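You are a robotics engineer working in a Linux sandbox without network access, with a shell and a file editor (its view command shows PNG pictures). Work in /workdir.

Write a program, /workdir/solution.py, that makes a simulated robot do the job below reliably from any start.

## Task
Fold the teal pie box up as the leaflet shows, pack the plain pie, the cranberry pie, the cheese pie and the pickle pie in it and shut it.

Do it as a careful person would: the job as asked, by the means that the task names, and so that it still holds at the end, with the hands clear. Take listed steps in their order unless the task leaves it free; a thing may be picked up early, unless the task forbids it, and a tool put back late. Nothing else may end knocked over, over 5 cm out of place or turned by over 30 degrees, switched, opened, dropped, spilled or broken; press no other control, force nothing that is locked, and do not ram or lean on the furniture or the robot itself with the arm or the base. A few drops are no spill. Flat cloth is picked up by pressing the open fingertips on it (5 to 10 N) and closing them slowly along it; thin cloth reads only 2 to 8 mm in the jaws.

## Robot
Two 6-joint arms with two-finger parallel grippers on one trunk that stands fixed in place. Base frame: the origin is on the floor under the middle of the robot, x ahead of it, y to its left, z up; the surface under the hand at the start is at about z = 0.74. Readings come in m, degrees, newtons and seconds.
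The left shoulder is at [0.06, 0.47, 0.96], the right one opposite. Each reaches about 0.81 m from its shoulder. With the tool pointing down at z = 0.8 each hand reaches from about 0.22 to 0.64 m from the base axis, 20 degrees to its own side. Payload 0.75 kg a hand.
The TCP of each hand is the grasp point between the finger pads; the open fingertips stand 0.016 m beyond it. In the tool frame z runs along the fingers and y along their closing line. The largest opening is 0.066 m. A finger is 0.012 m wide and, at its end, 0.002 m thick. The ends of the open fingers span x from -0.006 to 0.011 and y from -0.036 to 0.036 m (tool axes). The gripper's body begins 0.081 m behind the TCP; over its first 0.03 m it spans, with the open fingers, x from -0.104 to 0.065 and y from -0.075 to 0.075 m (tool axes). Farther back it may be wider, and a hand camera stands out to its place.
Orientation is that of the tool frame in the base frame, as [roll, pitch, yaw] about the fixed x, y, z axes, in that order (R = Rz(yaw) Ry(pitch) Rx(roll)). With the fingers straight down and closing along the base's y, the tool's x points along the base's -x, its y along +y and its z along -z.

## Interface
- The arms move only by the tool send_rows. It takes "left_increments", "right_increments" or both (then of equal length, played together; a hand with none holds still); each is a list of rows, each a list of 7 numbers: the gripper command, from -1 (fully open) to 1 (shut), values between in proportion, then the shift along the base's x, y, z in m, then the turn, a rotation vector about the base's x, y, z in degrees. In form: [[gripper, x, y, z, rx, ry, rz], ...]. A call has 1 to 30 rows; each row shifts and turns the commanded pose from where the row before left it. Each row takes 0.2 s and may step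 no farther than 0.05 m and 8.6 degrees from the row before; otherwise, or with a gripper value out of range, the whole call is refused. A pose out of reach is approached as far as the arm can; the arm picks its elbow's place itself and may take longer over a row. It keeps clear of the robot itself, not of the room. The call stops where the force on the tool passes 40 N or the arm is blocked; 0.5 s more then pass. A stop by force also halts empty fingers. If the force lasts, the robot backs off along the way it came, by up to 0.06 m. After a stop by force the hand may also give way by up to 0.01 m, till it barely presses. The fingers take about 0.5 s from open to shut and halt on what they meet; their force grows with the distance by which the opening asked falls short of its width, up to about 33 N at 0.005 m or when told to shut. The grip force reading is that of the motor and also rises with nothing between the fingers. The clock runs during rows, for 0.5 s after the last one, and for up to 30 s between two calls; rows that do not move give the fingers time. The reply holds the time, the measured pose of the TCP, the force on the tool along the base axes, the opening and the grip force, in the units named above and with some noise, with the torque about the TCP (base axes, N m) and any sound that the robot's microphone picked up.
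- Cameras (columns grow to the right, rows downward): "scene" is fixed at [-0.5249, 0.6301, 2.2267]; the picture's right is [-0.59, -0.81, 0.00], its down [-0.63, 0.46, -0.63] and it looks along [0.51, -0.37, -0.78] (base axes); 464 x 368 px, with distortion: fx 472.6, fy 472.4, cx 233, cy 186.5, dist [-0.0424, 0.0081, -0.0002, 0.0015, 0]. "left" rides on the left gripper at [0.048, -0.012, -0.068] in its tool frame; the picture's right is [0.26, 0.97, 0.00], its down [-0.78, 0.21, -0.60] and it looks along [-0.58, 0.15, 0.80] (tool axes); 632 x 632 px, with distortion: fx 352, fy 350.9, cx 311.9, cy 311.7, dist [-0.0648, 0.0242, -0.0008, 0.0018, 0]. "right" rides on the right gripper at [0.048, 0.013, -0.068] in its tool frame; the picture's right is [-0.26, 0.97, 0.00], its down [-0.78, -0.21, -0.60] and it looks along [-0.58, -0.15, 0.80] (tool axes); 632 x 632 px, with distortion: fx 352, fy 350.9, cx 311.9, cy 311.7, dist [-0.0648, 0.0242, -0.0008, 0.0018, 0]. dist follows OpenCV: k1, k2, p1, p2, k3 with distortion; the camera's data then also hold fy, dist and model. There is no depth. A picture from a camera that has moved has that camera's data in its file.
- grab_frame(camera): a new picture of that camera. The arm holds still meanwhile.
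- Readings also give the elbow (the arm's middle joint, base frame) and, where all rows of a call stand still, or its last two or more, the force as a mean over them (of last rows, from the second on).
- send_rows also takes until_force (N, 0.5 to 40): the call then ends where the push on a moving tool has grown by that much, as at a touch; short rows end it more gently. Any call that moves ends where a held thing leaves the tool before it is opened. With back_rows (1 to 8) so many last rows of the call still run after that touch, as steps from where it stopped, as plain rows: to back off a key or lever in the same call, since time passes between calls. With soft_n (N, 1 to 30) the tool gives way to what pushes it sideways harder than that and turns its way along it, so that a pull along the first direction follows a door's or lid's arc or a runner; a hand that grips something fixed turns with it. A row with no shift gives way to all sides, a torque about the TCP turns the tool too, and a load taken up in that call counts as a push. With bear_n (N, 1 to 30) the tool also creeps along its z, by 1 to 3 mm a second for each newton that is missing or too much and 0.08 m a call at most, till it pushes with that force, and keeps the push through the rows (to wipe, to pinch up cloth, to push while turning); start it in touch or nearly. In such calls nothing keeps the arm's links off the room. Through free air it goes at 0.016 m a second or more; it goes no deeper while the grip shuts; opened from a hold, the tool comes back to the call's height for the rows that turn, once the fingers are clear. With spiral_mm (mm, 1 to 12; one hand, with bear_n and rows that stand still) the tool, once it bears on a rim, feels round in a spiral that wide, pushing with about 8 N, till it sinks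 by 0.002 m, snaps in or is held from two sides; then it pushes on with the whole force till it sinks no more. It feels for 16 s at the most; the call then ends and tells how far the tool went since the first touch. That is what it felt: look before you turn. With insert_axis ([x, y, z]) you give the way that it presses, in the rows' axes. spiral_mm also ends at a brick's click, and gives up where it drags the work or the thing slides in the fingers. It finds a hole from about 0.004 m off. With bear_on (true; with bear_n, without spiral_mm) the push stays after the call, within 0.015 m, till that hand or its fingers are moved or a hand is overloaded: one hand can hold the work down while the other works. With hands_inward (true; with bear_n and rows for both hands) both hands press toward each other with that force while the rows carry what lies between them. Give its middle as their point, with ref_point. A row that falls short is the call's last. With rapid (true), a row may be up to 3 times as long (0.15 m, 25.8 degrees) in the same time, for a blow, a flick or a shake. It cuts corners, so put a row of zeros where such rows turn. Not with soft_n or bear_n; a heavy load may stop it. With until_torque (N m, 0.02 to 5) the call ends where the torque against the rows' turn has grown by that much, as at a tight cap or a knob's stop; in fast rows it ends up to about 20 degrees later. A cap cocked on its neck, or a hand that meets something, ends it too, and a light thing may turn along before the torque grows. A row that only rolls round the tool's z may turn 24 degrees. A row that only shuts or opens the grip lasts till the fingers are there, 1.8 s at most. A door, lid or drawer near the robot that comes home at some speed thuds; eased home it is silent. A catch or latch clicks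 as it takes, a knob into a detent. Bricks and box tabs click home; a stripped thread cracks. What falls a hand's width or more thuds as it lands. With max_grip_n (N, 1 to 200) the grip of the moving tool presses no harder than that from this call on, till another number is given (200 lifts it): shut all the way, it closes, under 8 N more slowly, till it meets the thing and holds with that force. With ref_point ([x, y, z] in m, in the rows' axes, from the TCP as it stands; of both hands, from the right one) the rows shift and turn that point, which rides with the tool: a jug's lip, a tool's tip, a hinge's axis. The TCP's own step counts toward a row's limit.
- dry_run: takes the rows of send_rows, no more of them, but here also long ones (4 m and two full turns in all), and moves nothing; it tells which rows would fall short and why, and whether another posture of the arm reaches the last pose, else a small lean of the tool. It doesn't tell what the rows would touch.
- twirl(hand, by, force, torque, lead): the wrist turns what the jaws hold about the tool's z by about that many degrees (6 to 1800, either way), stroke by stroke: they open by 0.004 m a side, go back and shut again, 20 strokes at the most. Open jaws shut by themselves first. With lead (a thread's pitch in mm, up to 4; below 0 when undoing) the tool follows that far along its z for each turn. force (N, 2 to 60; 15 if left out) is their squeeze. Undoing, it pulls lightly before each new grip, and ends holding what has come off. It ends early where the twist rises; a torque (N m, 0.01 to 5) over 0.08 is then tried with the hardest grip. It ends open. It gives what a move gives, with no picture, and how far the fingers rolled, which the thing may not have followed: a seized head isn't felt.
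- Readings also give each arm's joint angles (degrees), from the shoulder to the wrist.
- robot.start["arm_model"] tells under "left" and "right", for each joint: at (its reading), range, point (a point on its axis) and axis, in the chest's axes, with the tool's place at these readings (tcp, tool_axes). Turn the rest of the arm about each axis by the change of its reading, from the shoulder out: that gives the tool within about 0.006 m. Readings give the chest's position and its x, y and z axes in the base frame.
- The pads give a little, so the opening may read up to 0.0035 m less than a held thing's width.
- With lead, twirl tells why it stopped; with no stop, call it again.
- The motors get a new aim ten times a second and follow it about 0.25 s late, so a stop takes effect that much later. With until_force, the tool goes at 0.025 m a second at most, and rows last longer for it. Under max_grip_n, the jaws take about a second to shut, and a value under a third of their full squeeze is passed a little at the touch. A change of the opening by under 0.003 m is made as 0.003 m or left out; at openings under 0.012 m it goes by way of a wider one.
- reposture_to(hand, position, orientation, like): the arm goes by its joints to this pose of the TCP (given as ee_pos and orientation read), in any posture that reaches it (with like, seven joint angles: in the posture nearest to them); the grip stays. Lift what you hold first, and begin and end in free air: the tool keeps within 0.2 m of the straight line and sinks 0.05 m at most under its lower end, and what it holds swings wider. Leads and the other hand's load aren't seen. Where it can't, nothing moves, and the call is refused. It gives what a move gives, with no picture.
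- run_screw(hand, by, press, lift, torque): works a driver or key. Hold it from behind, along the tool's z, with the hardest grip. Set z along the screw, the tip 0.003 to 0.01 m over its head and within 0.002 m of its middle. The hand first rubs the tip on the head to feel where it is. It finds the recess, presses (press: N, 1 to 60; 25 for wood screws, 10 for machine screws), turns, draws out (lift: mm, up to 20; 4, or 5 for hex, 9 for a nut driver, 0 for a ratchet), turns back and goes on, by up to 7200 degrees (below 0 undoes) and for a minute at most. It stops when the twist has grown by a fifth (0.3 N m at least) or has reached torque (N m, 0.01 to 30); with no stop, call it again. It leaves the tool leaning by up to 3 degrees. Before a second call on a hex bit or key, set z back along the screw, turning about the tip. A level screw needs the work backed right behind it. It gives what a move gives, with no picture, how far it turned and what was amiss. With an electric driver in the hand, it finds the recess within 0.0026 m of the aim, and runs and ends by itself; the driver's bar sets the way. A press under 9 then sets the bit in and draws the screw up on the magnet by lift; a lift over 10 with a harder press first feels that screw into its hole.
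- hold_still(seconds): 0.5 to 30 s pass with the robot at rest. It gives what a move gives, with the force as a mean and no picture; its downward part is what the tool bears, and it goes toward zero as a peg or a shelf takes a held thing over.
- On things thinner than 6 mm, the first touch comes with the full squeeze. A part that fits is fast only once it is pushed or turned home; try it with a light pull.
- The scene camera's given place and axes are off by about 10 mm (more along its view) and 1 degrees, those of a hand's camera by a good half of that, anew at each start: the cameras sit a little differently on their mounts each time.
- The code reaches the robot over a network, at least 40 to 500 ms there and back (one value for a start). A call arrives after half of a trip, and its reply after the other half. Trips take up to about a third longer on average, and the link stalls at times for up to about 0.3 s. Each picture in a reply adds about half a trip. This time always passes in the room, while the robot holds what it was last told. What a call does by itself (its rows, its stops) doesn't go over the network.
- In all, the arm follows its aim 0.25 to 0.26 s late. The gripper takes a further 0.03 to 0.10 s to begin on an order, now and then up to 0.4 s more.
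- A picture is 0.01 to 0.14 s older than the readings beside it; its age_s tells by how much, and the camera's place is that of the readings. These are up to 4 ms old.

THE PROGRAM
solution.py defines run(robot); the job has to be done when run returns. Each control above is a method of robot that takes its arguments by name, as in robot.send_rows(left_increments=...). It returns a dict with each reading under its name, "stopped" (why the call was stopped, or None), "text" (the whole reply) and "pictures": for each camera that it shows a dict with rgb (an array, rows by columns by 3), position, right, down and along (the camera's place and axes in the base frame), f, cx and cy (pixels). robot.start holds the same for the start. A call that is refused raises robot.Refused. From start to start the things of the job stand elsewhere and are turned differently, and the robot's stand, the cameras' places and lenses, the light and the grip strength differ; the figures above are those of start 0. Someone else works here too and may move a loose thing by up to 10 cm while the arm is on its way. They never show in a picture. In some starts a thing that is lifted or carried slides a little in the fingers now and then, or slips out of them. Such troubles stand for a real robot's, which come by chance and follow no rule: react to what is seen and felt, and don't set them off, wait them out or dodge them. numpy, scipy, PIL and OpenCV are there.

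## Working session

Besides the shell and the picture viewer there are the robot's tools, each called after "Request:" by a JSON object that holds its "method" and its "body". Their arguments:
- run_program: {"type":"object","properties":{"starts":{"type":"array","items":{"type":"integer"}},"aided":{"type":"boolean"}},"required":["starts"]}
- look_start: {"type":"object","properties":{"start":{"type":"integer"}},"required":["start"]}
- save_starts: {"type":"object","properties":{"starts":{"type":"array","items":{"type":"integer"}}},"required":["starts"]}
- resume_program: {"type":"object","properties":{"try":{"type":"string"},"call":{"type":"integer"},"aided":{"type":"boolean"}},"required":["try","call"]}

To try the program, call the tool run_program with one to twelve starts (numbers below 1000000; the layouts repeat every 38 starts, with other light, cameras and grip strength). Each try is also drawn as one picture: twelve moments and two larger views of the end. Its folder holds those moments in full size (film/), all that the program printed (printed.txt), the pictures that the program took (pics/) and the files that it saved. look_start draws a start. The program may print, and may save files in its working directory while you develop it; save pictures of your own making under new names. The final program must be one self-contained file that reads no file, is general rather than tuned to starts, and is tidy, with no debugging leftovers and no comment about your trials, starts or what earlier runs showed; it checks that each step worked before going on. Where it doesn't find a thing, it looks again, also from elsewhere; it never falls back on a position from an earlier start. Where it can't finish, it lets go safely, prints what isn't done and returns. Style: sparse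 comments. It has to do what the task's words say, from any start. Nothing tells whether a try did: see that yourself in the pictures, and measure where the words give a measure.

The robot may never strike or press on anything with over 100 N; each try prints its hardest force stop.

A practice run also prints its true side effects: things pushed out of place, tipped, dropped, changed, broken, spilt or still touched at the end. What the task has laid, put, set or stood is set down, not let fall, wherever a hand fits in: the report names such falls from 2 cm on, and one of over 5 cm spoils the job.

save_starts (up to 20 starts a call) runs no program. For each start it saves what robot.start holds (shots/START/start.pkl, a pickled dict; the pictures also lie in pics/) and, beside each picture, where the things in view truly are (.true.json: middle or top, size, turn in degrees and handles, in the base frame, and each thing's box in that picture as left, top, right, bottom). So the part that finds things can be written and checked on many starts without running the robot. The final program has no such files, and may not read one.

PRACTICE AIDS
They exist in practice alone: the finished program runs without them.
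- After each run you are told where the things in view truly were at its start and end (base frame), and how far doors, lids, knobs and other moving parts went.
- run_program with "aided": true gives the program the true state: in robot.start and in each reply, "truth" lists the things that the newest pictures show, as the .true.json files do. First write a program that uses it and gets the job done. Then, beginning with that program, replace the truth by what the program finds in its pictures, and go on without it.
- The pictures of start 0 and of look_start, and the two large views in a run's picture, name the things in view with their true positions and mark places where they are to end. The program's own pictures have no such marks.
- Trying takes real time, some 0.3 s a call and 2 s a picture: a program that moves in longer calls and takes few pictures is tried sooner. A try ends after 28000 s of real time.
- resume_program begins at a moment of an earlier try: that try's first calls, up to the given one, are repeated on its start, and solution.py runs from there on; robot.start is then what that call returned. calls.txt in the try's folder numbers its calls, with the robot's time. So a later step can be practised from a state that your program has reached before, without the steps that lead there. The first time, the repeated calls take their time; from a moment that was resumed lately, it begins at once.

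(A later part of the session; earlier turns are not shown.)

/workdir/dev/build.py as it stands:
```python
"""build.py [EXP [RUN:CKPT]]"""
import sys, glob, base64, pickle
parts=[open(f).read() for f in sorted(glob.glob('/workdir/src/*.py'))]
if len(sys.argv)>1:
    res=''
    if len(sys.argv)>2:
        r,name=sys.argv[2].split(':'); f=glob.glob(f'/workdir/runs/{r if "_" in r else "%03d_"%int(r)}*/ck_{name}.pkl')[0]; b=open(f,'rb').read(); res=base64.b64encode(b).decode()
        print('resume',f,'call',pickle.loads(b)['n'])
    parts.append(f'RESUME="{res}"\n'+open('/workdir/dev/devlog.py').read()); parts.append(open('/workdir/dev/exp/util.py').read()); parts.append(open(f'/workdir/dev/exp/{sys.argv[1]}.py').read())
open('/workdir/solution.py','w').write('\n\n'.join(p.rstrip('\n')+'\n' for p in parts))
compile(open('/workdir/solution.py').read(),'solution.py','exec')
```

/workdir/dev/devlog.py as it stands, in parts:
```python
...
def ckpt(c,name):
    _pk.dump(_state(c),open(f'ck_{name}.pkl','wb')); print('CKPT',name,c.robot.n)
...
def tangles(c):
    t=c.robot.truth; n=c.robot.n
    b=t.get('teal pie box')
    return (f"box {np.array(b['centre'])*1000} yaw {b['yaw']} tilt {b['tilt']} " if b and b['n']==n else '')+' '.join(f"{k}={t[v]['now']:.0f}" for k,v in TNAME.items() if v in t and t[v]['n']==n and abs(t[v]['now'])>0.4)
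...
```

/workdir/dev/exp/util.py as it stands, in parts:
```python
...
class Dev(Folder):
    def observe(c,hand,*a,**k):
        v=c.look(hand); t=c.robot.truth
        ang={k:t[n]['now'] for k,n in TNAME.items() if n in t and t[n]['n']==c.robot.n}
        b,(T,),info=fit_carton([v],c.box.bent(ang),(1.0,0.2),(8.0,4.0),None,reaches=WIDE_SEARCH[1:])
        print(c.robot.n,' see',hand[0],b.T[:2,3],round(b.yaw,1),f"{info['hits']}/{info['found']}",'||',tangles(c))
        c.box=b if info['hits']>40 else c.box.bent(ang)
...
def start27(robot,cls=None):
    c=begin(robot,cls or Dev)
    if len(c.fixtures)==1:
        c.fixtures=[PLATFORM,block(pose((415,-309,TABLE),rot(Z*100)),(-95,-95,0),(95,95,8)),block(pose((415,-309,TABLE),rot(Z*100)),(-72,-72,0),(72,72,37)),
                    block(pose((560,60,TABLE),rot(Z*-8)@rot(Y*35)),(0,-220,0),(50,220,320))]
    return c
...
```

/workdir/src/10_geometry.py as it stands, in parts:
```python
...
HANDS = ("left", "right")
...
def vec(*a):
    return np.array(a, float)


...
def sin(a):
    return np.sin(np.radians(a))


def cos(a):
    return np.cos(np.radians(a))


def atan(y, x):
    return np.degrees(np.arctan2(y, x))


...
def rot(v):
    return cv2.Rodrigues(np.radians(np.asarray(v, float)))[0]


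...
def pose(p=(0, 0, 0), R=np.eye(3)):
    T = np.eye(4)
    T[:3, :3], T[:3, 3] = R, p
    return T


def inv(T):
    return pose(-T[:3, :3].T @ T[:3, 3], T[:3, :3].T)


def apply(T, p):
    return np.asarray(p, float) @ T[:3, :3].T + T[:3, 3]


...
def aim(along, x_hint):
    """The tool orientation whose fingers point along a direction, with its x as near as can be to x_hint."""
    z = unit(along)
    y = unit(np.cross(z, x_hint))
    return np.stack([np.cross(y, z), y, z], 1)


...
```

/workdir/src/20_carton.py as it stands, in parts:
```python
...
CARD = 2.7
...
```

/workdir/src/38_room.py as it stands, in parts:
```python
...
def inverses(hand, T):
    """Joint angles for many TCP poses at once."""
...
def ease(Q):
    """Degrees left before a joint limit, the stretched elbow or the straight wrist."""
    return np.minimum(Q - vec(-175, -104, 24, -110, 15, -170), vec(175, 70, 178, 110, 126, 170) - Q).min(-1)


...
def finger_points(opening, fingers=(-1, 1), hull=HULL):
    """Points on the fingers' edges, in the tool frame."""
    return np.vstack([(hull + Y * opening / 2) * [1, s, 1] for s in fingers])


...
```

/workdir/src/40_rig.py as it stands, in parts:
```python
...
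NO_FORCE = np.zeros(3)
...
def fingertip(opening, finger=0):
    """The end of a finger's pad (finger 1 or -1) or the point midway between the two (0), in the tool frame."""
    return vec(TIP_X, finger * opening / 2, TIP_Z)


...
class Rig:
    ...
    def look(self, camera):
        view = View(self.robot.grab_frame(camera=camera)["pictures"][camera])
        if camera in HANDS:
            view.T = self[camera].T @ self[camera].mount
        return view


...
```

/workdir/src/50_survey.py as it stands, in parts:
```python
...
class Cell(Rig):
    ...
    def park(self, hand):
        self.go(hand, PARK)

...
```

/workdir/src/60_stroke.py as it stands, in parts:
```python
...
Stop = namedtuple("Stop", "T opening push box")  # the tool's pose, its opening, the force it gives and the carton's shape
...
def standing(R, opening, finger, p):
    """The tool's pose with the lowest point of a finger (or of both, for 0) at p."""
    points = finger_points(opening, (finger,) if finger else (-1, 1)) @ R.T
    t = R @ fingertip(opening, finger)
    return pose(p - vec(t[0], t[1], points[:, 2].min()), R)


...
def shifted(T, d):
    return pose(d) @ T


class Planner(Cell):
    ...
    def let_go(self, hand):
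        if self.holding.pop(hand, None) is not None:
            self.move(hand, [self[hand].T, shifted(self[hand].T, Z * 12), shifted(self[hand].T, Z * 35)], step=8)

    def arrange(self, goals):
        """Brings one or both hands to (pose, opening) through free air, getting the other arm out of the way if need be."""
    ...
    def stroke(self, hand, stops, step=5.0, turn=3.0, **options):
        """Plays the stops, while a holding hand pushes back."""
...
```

Request:
{"method": "resume_program", "body": {"try": "022_start27", "call": 32, "aided": true}}

```text
start 27: the program crashed; ended at 137 s after 36 calls; force stops 1, the hardest at 40 N; side effects: pie box front is still touched; picture: runs/025_start27/film.png
truly, at the start (base frame, m): teal pie box middle [0.365, 0.06, 0.741], turned -12.0 degrees; plain pie middle [0.466, -0.345, 0.76], turned 100.0 degrees; teal pie box inside top [0.366, 0.062, 0.743], turned -12.0 degrees; cranberry pie middle [0.45, -0.258, 0.76], turned 140.0 degrees; cheese pie middle [0.379, -0.36, 0.76], turned -180.0 degrees; pickle pie middle [0.363, -0.274, 0.76], turned -140.0 degrees; teal pie box left front ear middle [0.235, -0.032, 0.741], turned to -0.0 degrees (shut 90.0, open 0.0); teal pie box left side middle [0.258, 0.082, 0.741], turned to 0.0 degrees (shut 90.0, open 0.0); teal pie box front wall middle [0.342, -0.052, 0.741], turned to -0.0 degrees (shut 90.0, open 0.0); teal pie box wall top middle [0.337, -0.077, 0.741], turned to 0.0 degrees (shut 90.0, open 0.0); teal pie box inner wall middle [0.332, -0.102, 0.741], turned to 0.0 degrees (shut 90.0, open 0.0); pie tray middle [0.415, -0.309, 0.744], turned 100.0 degrees; teal pie box right front ear middle [0.449, -0.076, 0.741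], turned to -0.0 degrees (shut 90.0, open 0.0); teal pie box left back ear middle [0.281, 0.194, 0.741], turned to 0.0 degrees (shut 90.0, open 0.0); teal pie box right side middle [0.472, 0.039, 0.741], turned to 0.0 degrees (shut 90.0, open 0.0); teal pie box back wall middle [0.388, 0.172, 0.741], turned to -0.0 degrees (shut 90.0, open 0.0)
truly, at the end (base frame, m): teal pie box middle [0.365, 0.059, 0.741], turned -12.0 degrees; plain pie middle [0.466, -0.345, 0.76], turned 100.0 degrees; teal pie box inside top [0.366, 0.061, 0.743], turned -12.0 degrees; cheese pie middle [0.379, -0.36, 0.76], turned -180.0 degrees; pickle pie middle [0.363, -0.274, 0.76], turned -140.0 degrees; teal pie box front wall middle [0.341, -0.053, 0.741], turned to -0.0 degrees (shut 90.0, open 0.0); teal pie box right front ear middle [0.447, -0.078, 0.742], turned to 0.0 degrees (shut 90.0, open 0.0); teal pie box right side middle [0.472, 0.036, 0.742], turned to 0.1 degrees (shut 90.0, open 0.0); teal pie box wall top middle [0.336, -0.078, 0.741], turned to 0.0 degrees (shut 90.0, open 0.0); teal pie box left front ear middle [0.234, -0.032, 0.742], turned to 0.0 degrees (shut 90.0, open 0.0); teal pie box inner wall middle [0.33, -0.103, 0.742], turned to 0.0 degrees (shut 90.0, open 0.0); teal pie box left side middle [0.259, 0.082, 0.742], turned to 0.0 degrees (shut 90.0, open 0.0); teal pie box right back ear middle [0.496, 0.147, 0.742], turned to 0.0 degrees (shut 90.0, open 0.0); teal pie box back wall middle [0.39, 0.171, 0.742], turned to 0.0 degrees (shut 90.0, open 0.0); teal pie box left back ear middle [0.283, 0.193, 0.742], turned to 0.0 degrees (shut 90.0, open 0.0); pie box leaflet middle [0.679, 0.113, 0.873], turned -100.0 degrees
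truly, parts that move: teal pie box left front ear turns from 90 (shut) to 0 (open) degrees: -0 at the start, -0 to -0 on the way, 0 at the end; teal pie box left side turns from 90 (shut) to 0 (open) degrees: 0 at the start, 0 to 0 on the way, 0 at the end; teal pie box front wall turns from 90 (shut) to 0 (open) degrees: -0 at the start, -0 to -0 on the way, -0 at the end; teal pie box wall top turns from 90 (shut) to 0 (open) degrees: 0 at the start, 0 to 0 on the way, 0 at the end; teal pie box inner wall turns from 90 (shut) to 0 (open) degrees: 0 at the start, 0 to 0 on the way, 0 at the end; teal pie box right front ear turns from 90 (shut) to 0 (open) degrees: -0 at the start, -0 to -0 on the way, 0 at the end; teal pie box left back ear turns from 90 (shut) to 0 (open) degrees: 0 at the start, 0 to 0 on the way, 0 at the end; teal pie box right side turns from 90 (shut) to 0 (open) degrees: 0 at the start, 0 to 10.3 on the way, 0.1 at the end
3.8  60.3] -11.2 120/121 || box [366.  60. 741.] yaw -12.0 tilt 0 
PRE 4
[134.4 -71.3   0.2] lag [-1.   1.8 -0.4]
  aim 4 true 4.1 edge z 3.2 [134.3 -71.8   3.2] dq [0.05, 0.32, -0.69, -0.28, 0.46, 1.05] o 45.1 [14.   9.6 -5.6]
  aim 8 true 6.3 edge z 4.9 [134.1 -71.9   5.2] dq [0.08, 0.13, -0.54, -0.38, 0.38, 0.95] o 45.3 [10.7  6.4 -5.7]
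  aim 12 true 0.3 edge z 0.2 [108.6 -60.    8.1] dq [-2.34, 0.01, -0.37, -0.36, -0.52, -0.0] o 44.0 [ 6.4  7.8 -3.9]
45  see r [363.9  59.9] -11.4 124/127 || box [366.  60. 741.] yaw -12.0 tilt 0 
PRE 6
[134.3 -70.7   0.2] lag [-0.8  1.2 -0.5]
  aim 4 true 3.3 edge z 2.6 [134.5 -70.9   2.3] dq [0.01, -0.02, -0.07, 0.06, 0.1, 0.57] o 45.4 [16.   8.2 -6.2]
  aim 8 true 8.4 edge z 6.6 [133.9 -71.3   6.6] dq [0.05, 0.23, -0.4, -0.12, 0.11, 0.79] o 45.6 [16.3 10.3 -6.3]
  aim 12 true 9.5 edge z 7.4 [133.6 -71.7   7.6] dq [0.07, 0.01, -0.38, -0.12, 0.25, 0.79] o 45.4 [14.1  8.9 -6.4]
  aim 16 true -0.0 edge z -0.0 [ 97.7 -56.4   8.9] dq [-3.26, -0.05, -0.67, -0.31, -0.65, 0.28] o 44.0 [ 3.8  7.2 -4.1]
58  see r [364.   59.6] -11.6 128/129 || box [366.  59. 741.] yaw -12.0 tilt 0 
PRE 8
[134.2 -70.2   0.3] lag [-0.6  0.7 -0.7]
  aim 4 true 4.1 edge z 3.2 [134.1 -70.9   3.5] dq [0.05, 0.19, -0.25, 0.01, -0.06, 0.66] o 45.8 [13.6  7.1 -5. ]
  aim 8 true 6.5 edge z 5.1 [133.9 -71.    5.3] dq [0.07, 0.11, -0.4, -0.16, 0.16, 0.94] o 45.8 [16.3  7.9 -5.5]
  aim 12 true 10.3 edge z 8.0 [133.3 -71.1   8.3] dq [0.07, 0.13, -0.48, -0.19, 0.21, 0.98] o 45.8 [16.8  7.8 -5.8]
Traceback (most recent call last):
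  File "solution.py", line 1309, in run
    c.stroke(h,[x],step=1); c.look(h); a=c.robot.truth['right side']['now']
    ~~~~~~~~^^^^^^^^^^^^^^
  File "solution.py", line 1089, in stroke
    self.play(tracks, **options)
    ~~~~~~~~~^^^^^^^^^^^^^^^^^^^
  File "solution.py", line 728, in play
    self.take(self.robot.send_rows(**rows, **options))
    ~~~~~~~~~^^^^^^^^^^^^^^^^^^^^^^^^^^^^^^^^^^^^^^^^^
  File "solution.py", line 720, in take
    raise Trouble(f"the move was stopped: {reply['stopped']}")
<run_path>.Trouble: the move was stopped: stopped in row 4 (left hand): the force on the tool passed its limit at 40 N (the readings are from after the stop) (hand on the other arm); the commanded pose is now the measured one
```

```bash
cd /workdir
cat > dev/exp/e2.py <<'E'
def run(robot):
    c=start27(robot)
    for h in HANDS: c[h].finger=0
    c.let_go('left'); c.park('left'); h='right'; W=c.box.way
    R0=rot(X*25)@aim(-Z,-Y); y0=-40; b=14
    if ease(inverses(h,pose(c.box.at(100,y0,20),c.box.T[:3,:3]@R0)[None]))[0]<5: R0=R0@rot(Z*180)
    H=-1 if R0[0,1]>0 else 1
    def at(psi,o,z=0,dx=0): return standing(c.box.T[:3,:3]@rot(-Y*psi)@R0,o,H,c.box.at(86.5-b+dx,y0,CARD+z))
    for Fr in (10,14,18):
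        c.arrange({h:(at(-3,66,30),66)}); c.observe(h); print('FR',Fr)
        c[h].finger=0
        c.stroke(h,[Stop(at(-3,66,5),66,NO_FORCE,0),Stop(at(-3,66),66,NO_FORCE,0),Stop(at(-3,66),66,-Z*18,0)],step=4)
        tips=lambda:[apply(inv(c.box.T)@c[h].T,finger_points(c[h].opening,(f,)))[:4].min(0)[[0,2]] for f in (H,-H)]
        print(' down',tips())
        c[h].finger=H*0.6
        c.stroke(h,[Stop(at(-3,66),48,-Z*22+W(-2,0,0),0)]*5,max_grip_n=Fr); o=c[h].opening
        print(' squeezed',tips(),o)
        c[h].finger=H; T0=at(-3,66); hp=apply(T0,fingertip(o,H)); dx=apply(inv(c.box.T),hp)[0]-(86.5-b); bb=o-46.5
        for th in (8,14,20,28,36):
            v=vec(bb+46.5*cos(th),45.3*sin(th)-2.5); psi=atan(v[1],v[0])
            c.stroke(h,[Stop(at(psi,np.linalg.norm(v),0,dx),48,-Z*22+W(-2,0,0),0)],turn=1.5); c.look(h)
            print(f'  aim {th} psi {psi:.0f}',tips(),f'o {c[h].opening:.1f}',tangles(c))
            if c[h].opening<50: break
        T=c[h].goal
        c.stroke(h,[Stop(T,66,-Z*5,0),Stop(T,66,NO_FORCE,0),Stop(shifted(T,Z*30),66,NO_FORCE,0)]); c.observe(h)
        if c.box.angles['side+']>7: break
    ckpt(c,'nip')
E
python3 dev/build.py e2 22:ready
```

```text
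resume /workdir/runs/022_start27/ck_ready.pkl call 32
```

Request:
{"method": "resume_program", "body": {"try": "022_start27", "call": 32, "aided": true}}

```text
start 27: the program ran to its end; ended at 151 s after 31 calls; force stops 0; side effects: none; picture: runs/026_start27/film.png
truly, at the start (base frame, m): teal pie box middle [0.365, 0.06, 0.741], turned -12.0 degrees; plain pie middle [0.466, -0.345, 0.76], turned 100.0 degrees; teal pie box inside top [0.366, 0.062, 0.743], turned -12.0 degrees; cranberry pie middle [0.45, -0.258, 0.76], turned 140.0 degrees; cheese pie middle [0.379, -0.36, 0.76], turned -180.0 degrees; pickle pie middle [0.363, -0.274, 0.76], turned -140.0 degrees; teal pie box left front ear middle [0.235, -0.032, 0.741], turned to -0.0 degrees (shut 90.0, open 0.0); teal pie box left side middle [0.258, 0.082, 0.741], turned to 0.0 degrees (shut 90.0, open 0.0); teal pie box front wall middle [0.342, -0.052, 0.741], turned to -0.0 degrees (shut 90.0, open 0.0); teal pie box wall top middle [0.337, -0.077, 0.741], turned to 0.0 degrees (shut 90.0, open 0.0); teal pie box inner wall middle [0.332, -0.102, 0.741], turned to 0.0 degrees (shut 90.0, open 0.0); pie tray middle [0.415, -0.309, 0.744], turned 100.0 degrees; teal pie box right front ear middle [0.449, -0.076, 0.741], turned to -0.0 degrees (shut 90.0, open 0.0); teal pie box left back ear middle [0.281, 0.194, 0.741], turned to 0.0 degrees (shut 90.0, open 0.0); teal pie box right side middle [0.472, 0.039, 0.741], turned to 0.0 degrees (shut 90.0, open 0.0); teal pie box back wall middle [0.388, 0.172, 0.741], turned to -0.0 degrees (shut 90.0, open 0.0)
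truly, at the end (base frame, m): teal pie box middle [0.351, 0.057, 0.742], turned -15.0 degrees; plain pie middle [0.466, -0.345, 0.76], turned 100.0 degrees; teal pie box inside top [0.352, 0.059, 0.743], turned -15.0 degrees; cranberry pie middle [0.45, -0.258, 0.76], turned 140.0 degrees; cheese pie middle [0.379, -0.36, 0.76], turned -180.0 degrees; pickle pie middle [0.363, -0.274, 0.76], turned -140.0 degrees; teal pie box right side middle [0.457, 0.029, 0.742], turned to 0.7 degrees (shut 90.0, open 0.0); teal pie box right front ear middle [0.426, -0.084, 0.742], turned to 0.0 degrees (shut 90.0, open 0.0); teal pie box front wall middle [0.322, -0.053, 0.742], turned to 0.0 degrees (shut 90.0, open 0.0); teal pie box wall top middle [0.315, -0.078, 0.742], turned to 0.0 degrees (shut 90.0, open 0.0); teal pie box right back ear middle [0.486, 0.139, 0.742], turned to 0.1 degrees (shut 90.0, open 0.0); teal pie box inner wall middle [0.308, -0.103, 0.742], turned to 0.0 degrees (shut 90.0, open 0.0); teal pie box back wall middle [0.381, 0.167, 0.741], turned to -0.0 degrees (shut 90.0, open 0.0); teal pie box left side middle [0.246, 0.085, 0.742], turned to 0.0 degrees (shut 90.0, open 0.0); teal pie box left front ear middle [0.216, -0.027, 0.742], turned to 0.0 degrees (shut 90.0, open 0.0); pie box leaflet middle [0.679, 0.113, 0.873], turned -100.0 degrees
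truly, parts that move: teal pie box left front ear turns from 90 (shut) to 0 (open) degrees: -0 at the start, -0 to -0 on the way, 0 at the end; teal pie box left side turns from 90 (shut) to 0 (open) degrees: 0 at the start, 0 to 0 on the way, 0 at the end; teal pie box front wall turns from 90 (shut) to 0 (open) degrees: -0 at the start, -0 to -0 on the way, 0 at the end; teal pie box wall top turns from 90 (shut) to 0 (open) degrees: 0 at the start, 0 to 0 on the way, 0 at the end; teal pie box inner wall turns from 90 (shut) to 0 (open) degrees: 0 at the start, 0 to 0 on the way, 0 at the end; teal pie box right front ear turns from 90 (shut) to 0 (open) degrees: -0 at the start, -0 to -0 on the way, 0 at the end; teal pie box left back ear turns from 90 (shut) to 0 (open) degrees: 0 at the start, 0 to 0.1 on the way, 0.1 at the end; teal pie box right side turns from 90 (shut) to 0 (open) degrees: 0 at the start, 0 to 7.2 on the way, 0.7 at the end
37  see r [363.7  60.7] -11.2 171/172 || box [365.  61. 742.] yaw -12.0 tilt 0 
FR 10
 down [array([70.7,  3.2]), array([139.2,   0.5])]
 squeezed [array([71.7,  2.9]), array([133.6,   0.4])] 59.4
  aim 8 psi 4 [array([70.9,  3.2]), array([129.2,   6.7])] o 55.8 box [364.  58. 741.] yaw -12.0 tilt 0 side+=7
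  aim 14 psi 8 [array([70.2,  3.1]), array([119.2,   9.9])] o 46.9 box [363.  58. 741.] yaw -12.0 tilt 0 
45  see r [359.4  58.7] -12.4 171/172 || box [360.  58. 742.] yaw -13.0 tilt 0 
47  see r [359.   58.2] -12.4 172/173 || box [360.  58. 742.] yaw -13.0 tilt 0 
FR 14
 down [array([70.7,  3.3]), array([138.6,   0.4])]
 squeezed [array([74.2,  2.8]), array([134. ,   0.3])] 57.3
  aim 8 psi 4 [array([76.9,  3.1]), array([130.8,   6.9])] o 51.4 box [361.  57. 741.] yaw -13.0 tilt 0 side+=7
  aim 14 psi 9 [array([76.7,  2.7]), array([126.5,   9.9])] o 47.7 box [360.  57. 741.] yaw -13.0 tilt 0 
55  see r [355.4  57.8] -13.4 168/170 || box [357.  58. 742.] yaw -14.0 tilt 0 
57  see r [355.3  57.8] -13.3 170/172 || box [357.  58. 742.] yaw -14.0 tilt 0 
FR 18
 down [array([71.9,  3.1]), array([139.8,   0.4])]
 squeezed [array([75.2,  3.2]), array([133.5,   0.7])] 55.7
  aim 8 psi 4 [array([76. ,  3.2]), array([125.8,   6.4])] o 47.4 box [355.  56. 741.] yaw -14.0 tilt 0 side+=1
63  see r [350.5  57.9] -14.7 169/170 || box [351.  57. 742.] yaw -15.0 tilt 0 side+=1
CKPT nip 63
```

```bash
cd /workdir; wc -l src/*.py dev/*.py dev/exp/*.py
```

```text
  144 src/10_geometry.py
  110 src/20_carton.py
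  137 src/30_vision.py
  106 src/35_find.py
   95 src/38_room.py
  201 src/40_rig.py
  126 src/50_survey.py
  156 src/60_stroke.py
  132 src/70_fold.py
   10 dev/an1.py
   13 dev/an2.py
   23 dev/an3.py
   17 dev/an4.py
   21 dev/an5.py
   27 dev/an6.py
   13 dev/an7.py
   15 dev/an8.py
   13 dev/an9.py
   11 dev/build.py
   66 dev/calib_outline.py
   38 dev/devlog.py
   10 dev/fing.py
   40 dev/fing2.py
   31 dev/geom.py
   21 dev/gr.py
    7 dev/leaf.py
   13 dev/leaflet.py
   33 dev/lib.py
    9 dev/mont.py
   13 dev/off.py
   15 dev/overview.py
   20 dev/rect0.py
    9 dev/t_find.py
   30 dev/exp/calib.py
    6 dev/exp/e1.py
   27 dev/exp/e2.py
   19 dev/exp/e3.py
   13 dev/exp/e4.py
   22 dev/exp/e5.py
   19 dev/exp/fric.py
   28 dev/exp/util.py
 1859 total
```

```bash
cd /workdir; cat src/10_geometry.py src/20_carton.py
```

```text
"""Folds the teal pie box, packs the four pies and shuts the lid.

Lengths are in mm and angles in degrees unless a name says otherwise. Poses are 4x4 matrices.
The box frame has its origin on the table under the middle of the floor panel and y towards the lid.
"""
from collections import namedtuple

import cv2
import numpy as np
from scipy.ndimage import map_coordinates
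from scipy.spatial.transform import Rotation

TABLE = 740.0
HANDS = ("left", "right")
X, Y, Z = np.eye(3)


class Trouble(Exception):
    """A step did not work and could not be mended."""


def vec(*a):
    return np.array(a, float)


def unit(v):
    v = np.asarray(v, float)
    return v / (np.linalg.norm(v, axis=-1, keepdims=True) + 1e-12)


def sin(a):
    return np.sin(np.radians(a))


def cos(a):
    return np.cos(np.radians(a))


def atan(y, x):
    return np.degrees(np.arctan2(y, x))


def wrap(a):
    return (a + 180.0) % 360.0 - 180.0


def rot(v):
    return cv2.Rodrigues(np.radians(np.asarray(v, float)))[0]


def rotvec(R):
    return Rotation.from_matrix(R[:3, :3]).as_rotvec(degrees=True)


def pose(p=(0, 0, 0), R=np.eye(3)):
    T = np.eye(4)
    T[:3, :3], T[:3, 3] = R, p
    return T


def inv(T):
    return pose(-T[:3, :3].T @ T[:3, 3], T[:3, :3].T)


def apply(T, p):
    return np.asarray(p, float) @ T[:3, :3].T + T[:3, 3]


def about(point, v):
    R = rot(v)
    return pose(point - R @ point, R)


def nudge(d):
    return pose(d[:3], rot(d[3:]))


def blend(A, B, t):
    return pose(A[:3, 3] * (1 - t) + B[:3, 3] * t, rot(rotvec(B[:3, :3] @ A[:3, :3].T) * t) @ A[:3, :3])


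def aim(along, x_hint):
    """The tool orientation whose fingers point along a direction, with its x as near as can be to x_hint."""
    z = unit(along)
    y = unit(np.cross(z, x_hint))
    return np.stack([np.cross(y, z), y, z], 1)


def slant(heading, tilt):
    return vec(sin(tilt) * cos(heading), sin(tilt) * sin(heading), -cos(tilt))


# ---------------------------------------------------------------- arm kinematics

SHOULDER = {"left": vec(60, 470, 960), "right": vec(60, -470, 960)}
JOINT_SIGN = {"left": vec(-1, 1, 1, -1, 1, -1), "right": np.ones(6)}
JOINT_LOW, JOINT_HIGH = vec(-175, -104, 2, -175, -105, -175), vec(175, 70, 178, 175, 126, 175)
JOINT_AXES = (Z, Y, Y, Z, Y, Z)
LINKS = (vec(0, 0, 0), vec(0, 0, 0), vec(59.55, 0, 300), vec(0, 0, 200), vec(0, 0, 100), vec(0, 0, 104.7))
FLANGE_TO_TCP = 95.0
UPPER_ARM, FOREARM, WRIST_TO_TCP = float(np.hypot(59.55, 300)), 300.0, 199.7


def chain(hand, q):
    """The frames of the six joints and of the TCP."""
    T, frames = pose(SHOULDER[hand]), []
    for link, axis, angle in zip(LINKS, JOINT_AXES, q):
        T = T @ pose(link, rot(axis * angle))
        frames.append(T)
    return frames + [T @ pose(Z * FLANGE_TO_TCP)]


def forward(hand, q):
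    return chain(hand, q)[-1]


def jacobian(hand, q):
    """TCP shift (mm) and turn (rad) for each joint's turn (rad)."""
    frames = chain(hand, q)
    axes = np.array([T[:3, :3] @ a for T, a in zip(frames, JOINT_AXES)])
    arms = frames[-1][:3, 3] - np.array([T[:3, 3] for T in frames[:6]])
    return np.vstack([np.cross(axes, arms).T, axes.T])


def inverse(hand, T, near=None):
    """Joint angles for a TCP pose, limits not applied; with near, the wrist posture closest to it."""
    w = T[:3, 3] - WRIST_TO_TCP * T[:3, 2] - SHOULDER[hand]
    d = min(np.linalg.norm(w), UPPER_ARM + FOREARM - 1e-6)
    bend = np.degrees(np.arccos(np.clip((d * d - UPPER_ARM ** 2 - FOREARM ** 2) / (2 * UPPER_ARM * FOREARM), -1, 1)))
    offset = atan(59.55, 300)
    q1 = atan(w[1], w[0])
    q2 = atan(np.hypot(w[0], w[1]), w[2]) - atan(FOREARM * sin(bend), UPPER_ARM + FOREARM * cos(bend)) - offset
    q3 = bend + offset
    W = (rot(Z * q1) @ rot(Y * (q2 + q3))).T @ T[:3, :3]
    q = vec(q1, q2, q3, atan(W[1, 2], W[0, 2]), atan(np.hypot(W[0, 2], W[1, 2]), W[2, 2]), atan(W[2, 1], -W[2, 0]))
    if near is None:
        return q
    options = [near + wrap(o - near) for o in (q, q * [1, 1, 1, 1, -1, 1] + [0, 0, 0, 180, 0, 180])]
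    return min(options, key=lambda o: np.abs(o - near).sum())


def joint_margin(q):
    """Degrees left before a joint limit or the stretched elbow."""
    return min((q - JOINT_LOW).min(), (JOINT_HIGH - q).min(), q[2] - 24.0)
# ---------------------------------------------------------------- the carton

CARD = 2.7


def _mirrored(half):
    return half + [(-x, y) for x, y in reversed(half)]


# name: parent, a point on the crease, the axis that folds it up, outline in the flat blank
PANELS = {
    "floor": (None, (0, 0), Z, _mirrored([(86.5, -91.5), (86.5, 91.5)])),
    "front": ("floor", (0, -91.6), -X, _mirrored([(88.3, -136.7), (88.3, -100), (86.5, -91.5)])),
    "ridge": ("front", (0, -136.7), -X, _mirrored([(84.1, -143.5), (84.4, -136.7)])),
    "inner": ("ridge", (0, -143.5), -X, _mirrored([(81.6, -185.3), (84.1, -143.5)])),
    "back": ("floor", (0, 91.5), X, _mirrored([(86.5, 91.5), (86.5, 136.4)])),
    "lid": ("back", (0, 136.4), X, _mirrored([(82.1, 136.4), (82.1, 309.6)])),
    "flap": ("lid", (0, 309.6), X, _mirrored([(77, 309.6), (65, 346.2)])),
}
SIGN = {1: "+", -1: "-"}
for _s, _n in SIGN.items():
    for _name, _parent, _pivot, _axis, _outline in (
        ("side", "floor", (86.5, 0), -_s * Y, [(86.5, -88.3), (131.85, -88.3), (131.85, 88.3), (86.5, 88.3)]),
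        ("fear", "side" + _n, (110, -88.3), -X, [(90.5, -145.6), (120, -145.6), (130.1, -126), (130.1, -88.3), (90.5, -88.3)]),
        ("bear", "side" + _n, (110, 88.3), X, [(90.2, 88.3), (129.8, 88.3), (129.8, 121.5), (120, 141.8), (90.2, 141.8)]),
        ("wing", "lid", (82.1, 223), -_s * Y,
         [(82.1, 143.5), (89, 145.3), (96, 149.6), (105, 159), (118.7, 183), (118.7, 290), (82.1, 303)]),
        ("tab", "inner", (48, -185.3), Z, [(31.5, -188.3), (64, -188.3), (65.5, -185.3), (30, -185.3)]),
    ):
        PANELS[_name + _n] = (_parent, (_s * _pivot[0], _pivot[1]), _axis, [(_s * x, y) for x, y in _outline][::_s])
NAMES = list(PANELS)
CREASES = [n for n in NAMES if n != "floor" and not n.startswith("tab")]
OUTLINES = [np.array(PANELS[n][3], float) for n in NAMES]


def _moves(crease, name):
    return name is not None and (name == crease or _moves(crease, PANELS[name][0]))


MOVED_BY = np.array([[_moves(c, n) for c in CREASES] for n in NAMES])


def _edge_samples(step=3.5):
    points, normals, owner = [], [], []
    for i, outline in enumerate(OUTLINES):
        for a, b in zip(outline, np.roll(outline, -1, 0)):
            length = np.linalg.norm(b - a)
            for t in np.linspace(2, length - 2, max(int(length / step), 1)) if length > 6 else ():
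                points.append([*(a + (b - a) * t / length), 0])
                normals.append(vec(b[1] - a[1], a[0] - b[0], 0) / length)
                owner.append(i)
    return np.array(points), np.array(normals), np.array(owner)


EDGE_POINTS, EDGE_NORMALS, EDGE_OWNER = _edge_samples()
EDGE_LINES = [np.c_[n := unit((np.roll(o, -1, 0) - o)[:, ::-1] * [1, -1]), -(n * o).sum(1)] for o in OUTLINES]


class Carton:
    """Where the box lies and how far each crease is folded."""

    def __init__(self, x, y, yaw, angles=None):
        self.T = pose((x, y, TABLE), rot(Z * yaw))
        self.angles = dict.fromkeys(CREASES, 0.0) | (angles or {})
        self.shape = None

    def bent(self, angles=None):
        twin = Carton(0, 0, 0, self.angles | (angles or {}))
        twin.T = self.T.copy()
        return twin

    @property
    def yaw(self):
        return atan(self.T[1, 0], self.T[0, 0])

    def at(self, *p):
        return apply(self.T, vec(*p))

    def way(self, *v):
        return self.T[:3, :3] @ vec(*v)

    def frames(self):
        """For each panel, the map from the flat blank's mid-plane to the room."""
        if self.shape is None:
            self.shape = {}
            for name, (parent, pivot, axis, _) in PANELS.items():
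                self.shape[name] = pose(Z * CARD / 2) if parent is None else \
                    self.shape[parent] @ about(vec(*pivot, 0), axis * self.angles.get(name, 0.0))
        return {name: self.T @ T for name, T in self.shape.items()}

    def lying(self):
        """The panels that lie on the table."""
        return [name for (name, T), outline in zip(self.frames().items(), OUTLINES)
                if (outline @ T[2, :2] + T[2, 3]).max() < TABLE + 9]

    def point(self, name, x, y, z=0.0):
        return apply(self.frames()[name], vec(x, y, z))


def first_hit(frames, origin, rays, grow=0.0):
    """How far along each ray the nearest panel lies (inf for none), and which one it is."""
    best, which = np.full(len(rays), np.inf), np.full(len(rays), -1)
    for i, (T, lines) in enumerate(zip(frames, EDGE_LINES)):
        o, d = (origin - T[:3, 3]) @ T[:3, :3], rays @ T[:3, :3]
        for face in (CARD / 2, -CARD / 2):
            t = (face - o[2]) / np.where(np.abs(d[:, 2]) < 1e-9, 1e-9, d[:, 2])
            inside = ((o[:2] + d[:, :2] * t[:, None]) @ lines[:, :2].T + lines[:, 2] < grow).all(1)
            hit = inside & (t > 0) & (t < best)
            best[hit], which[hit] = t[hit], i
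    return best, which
```

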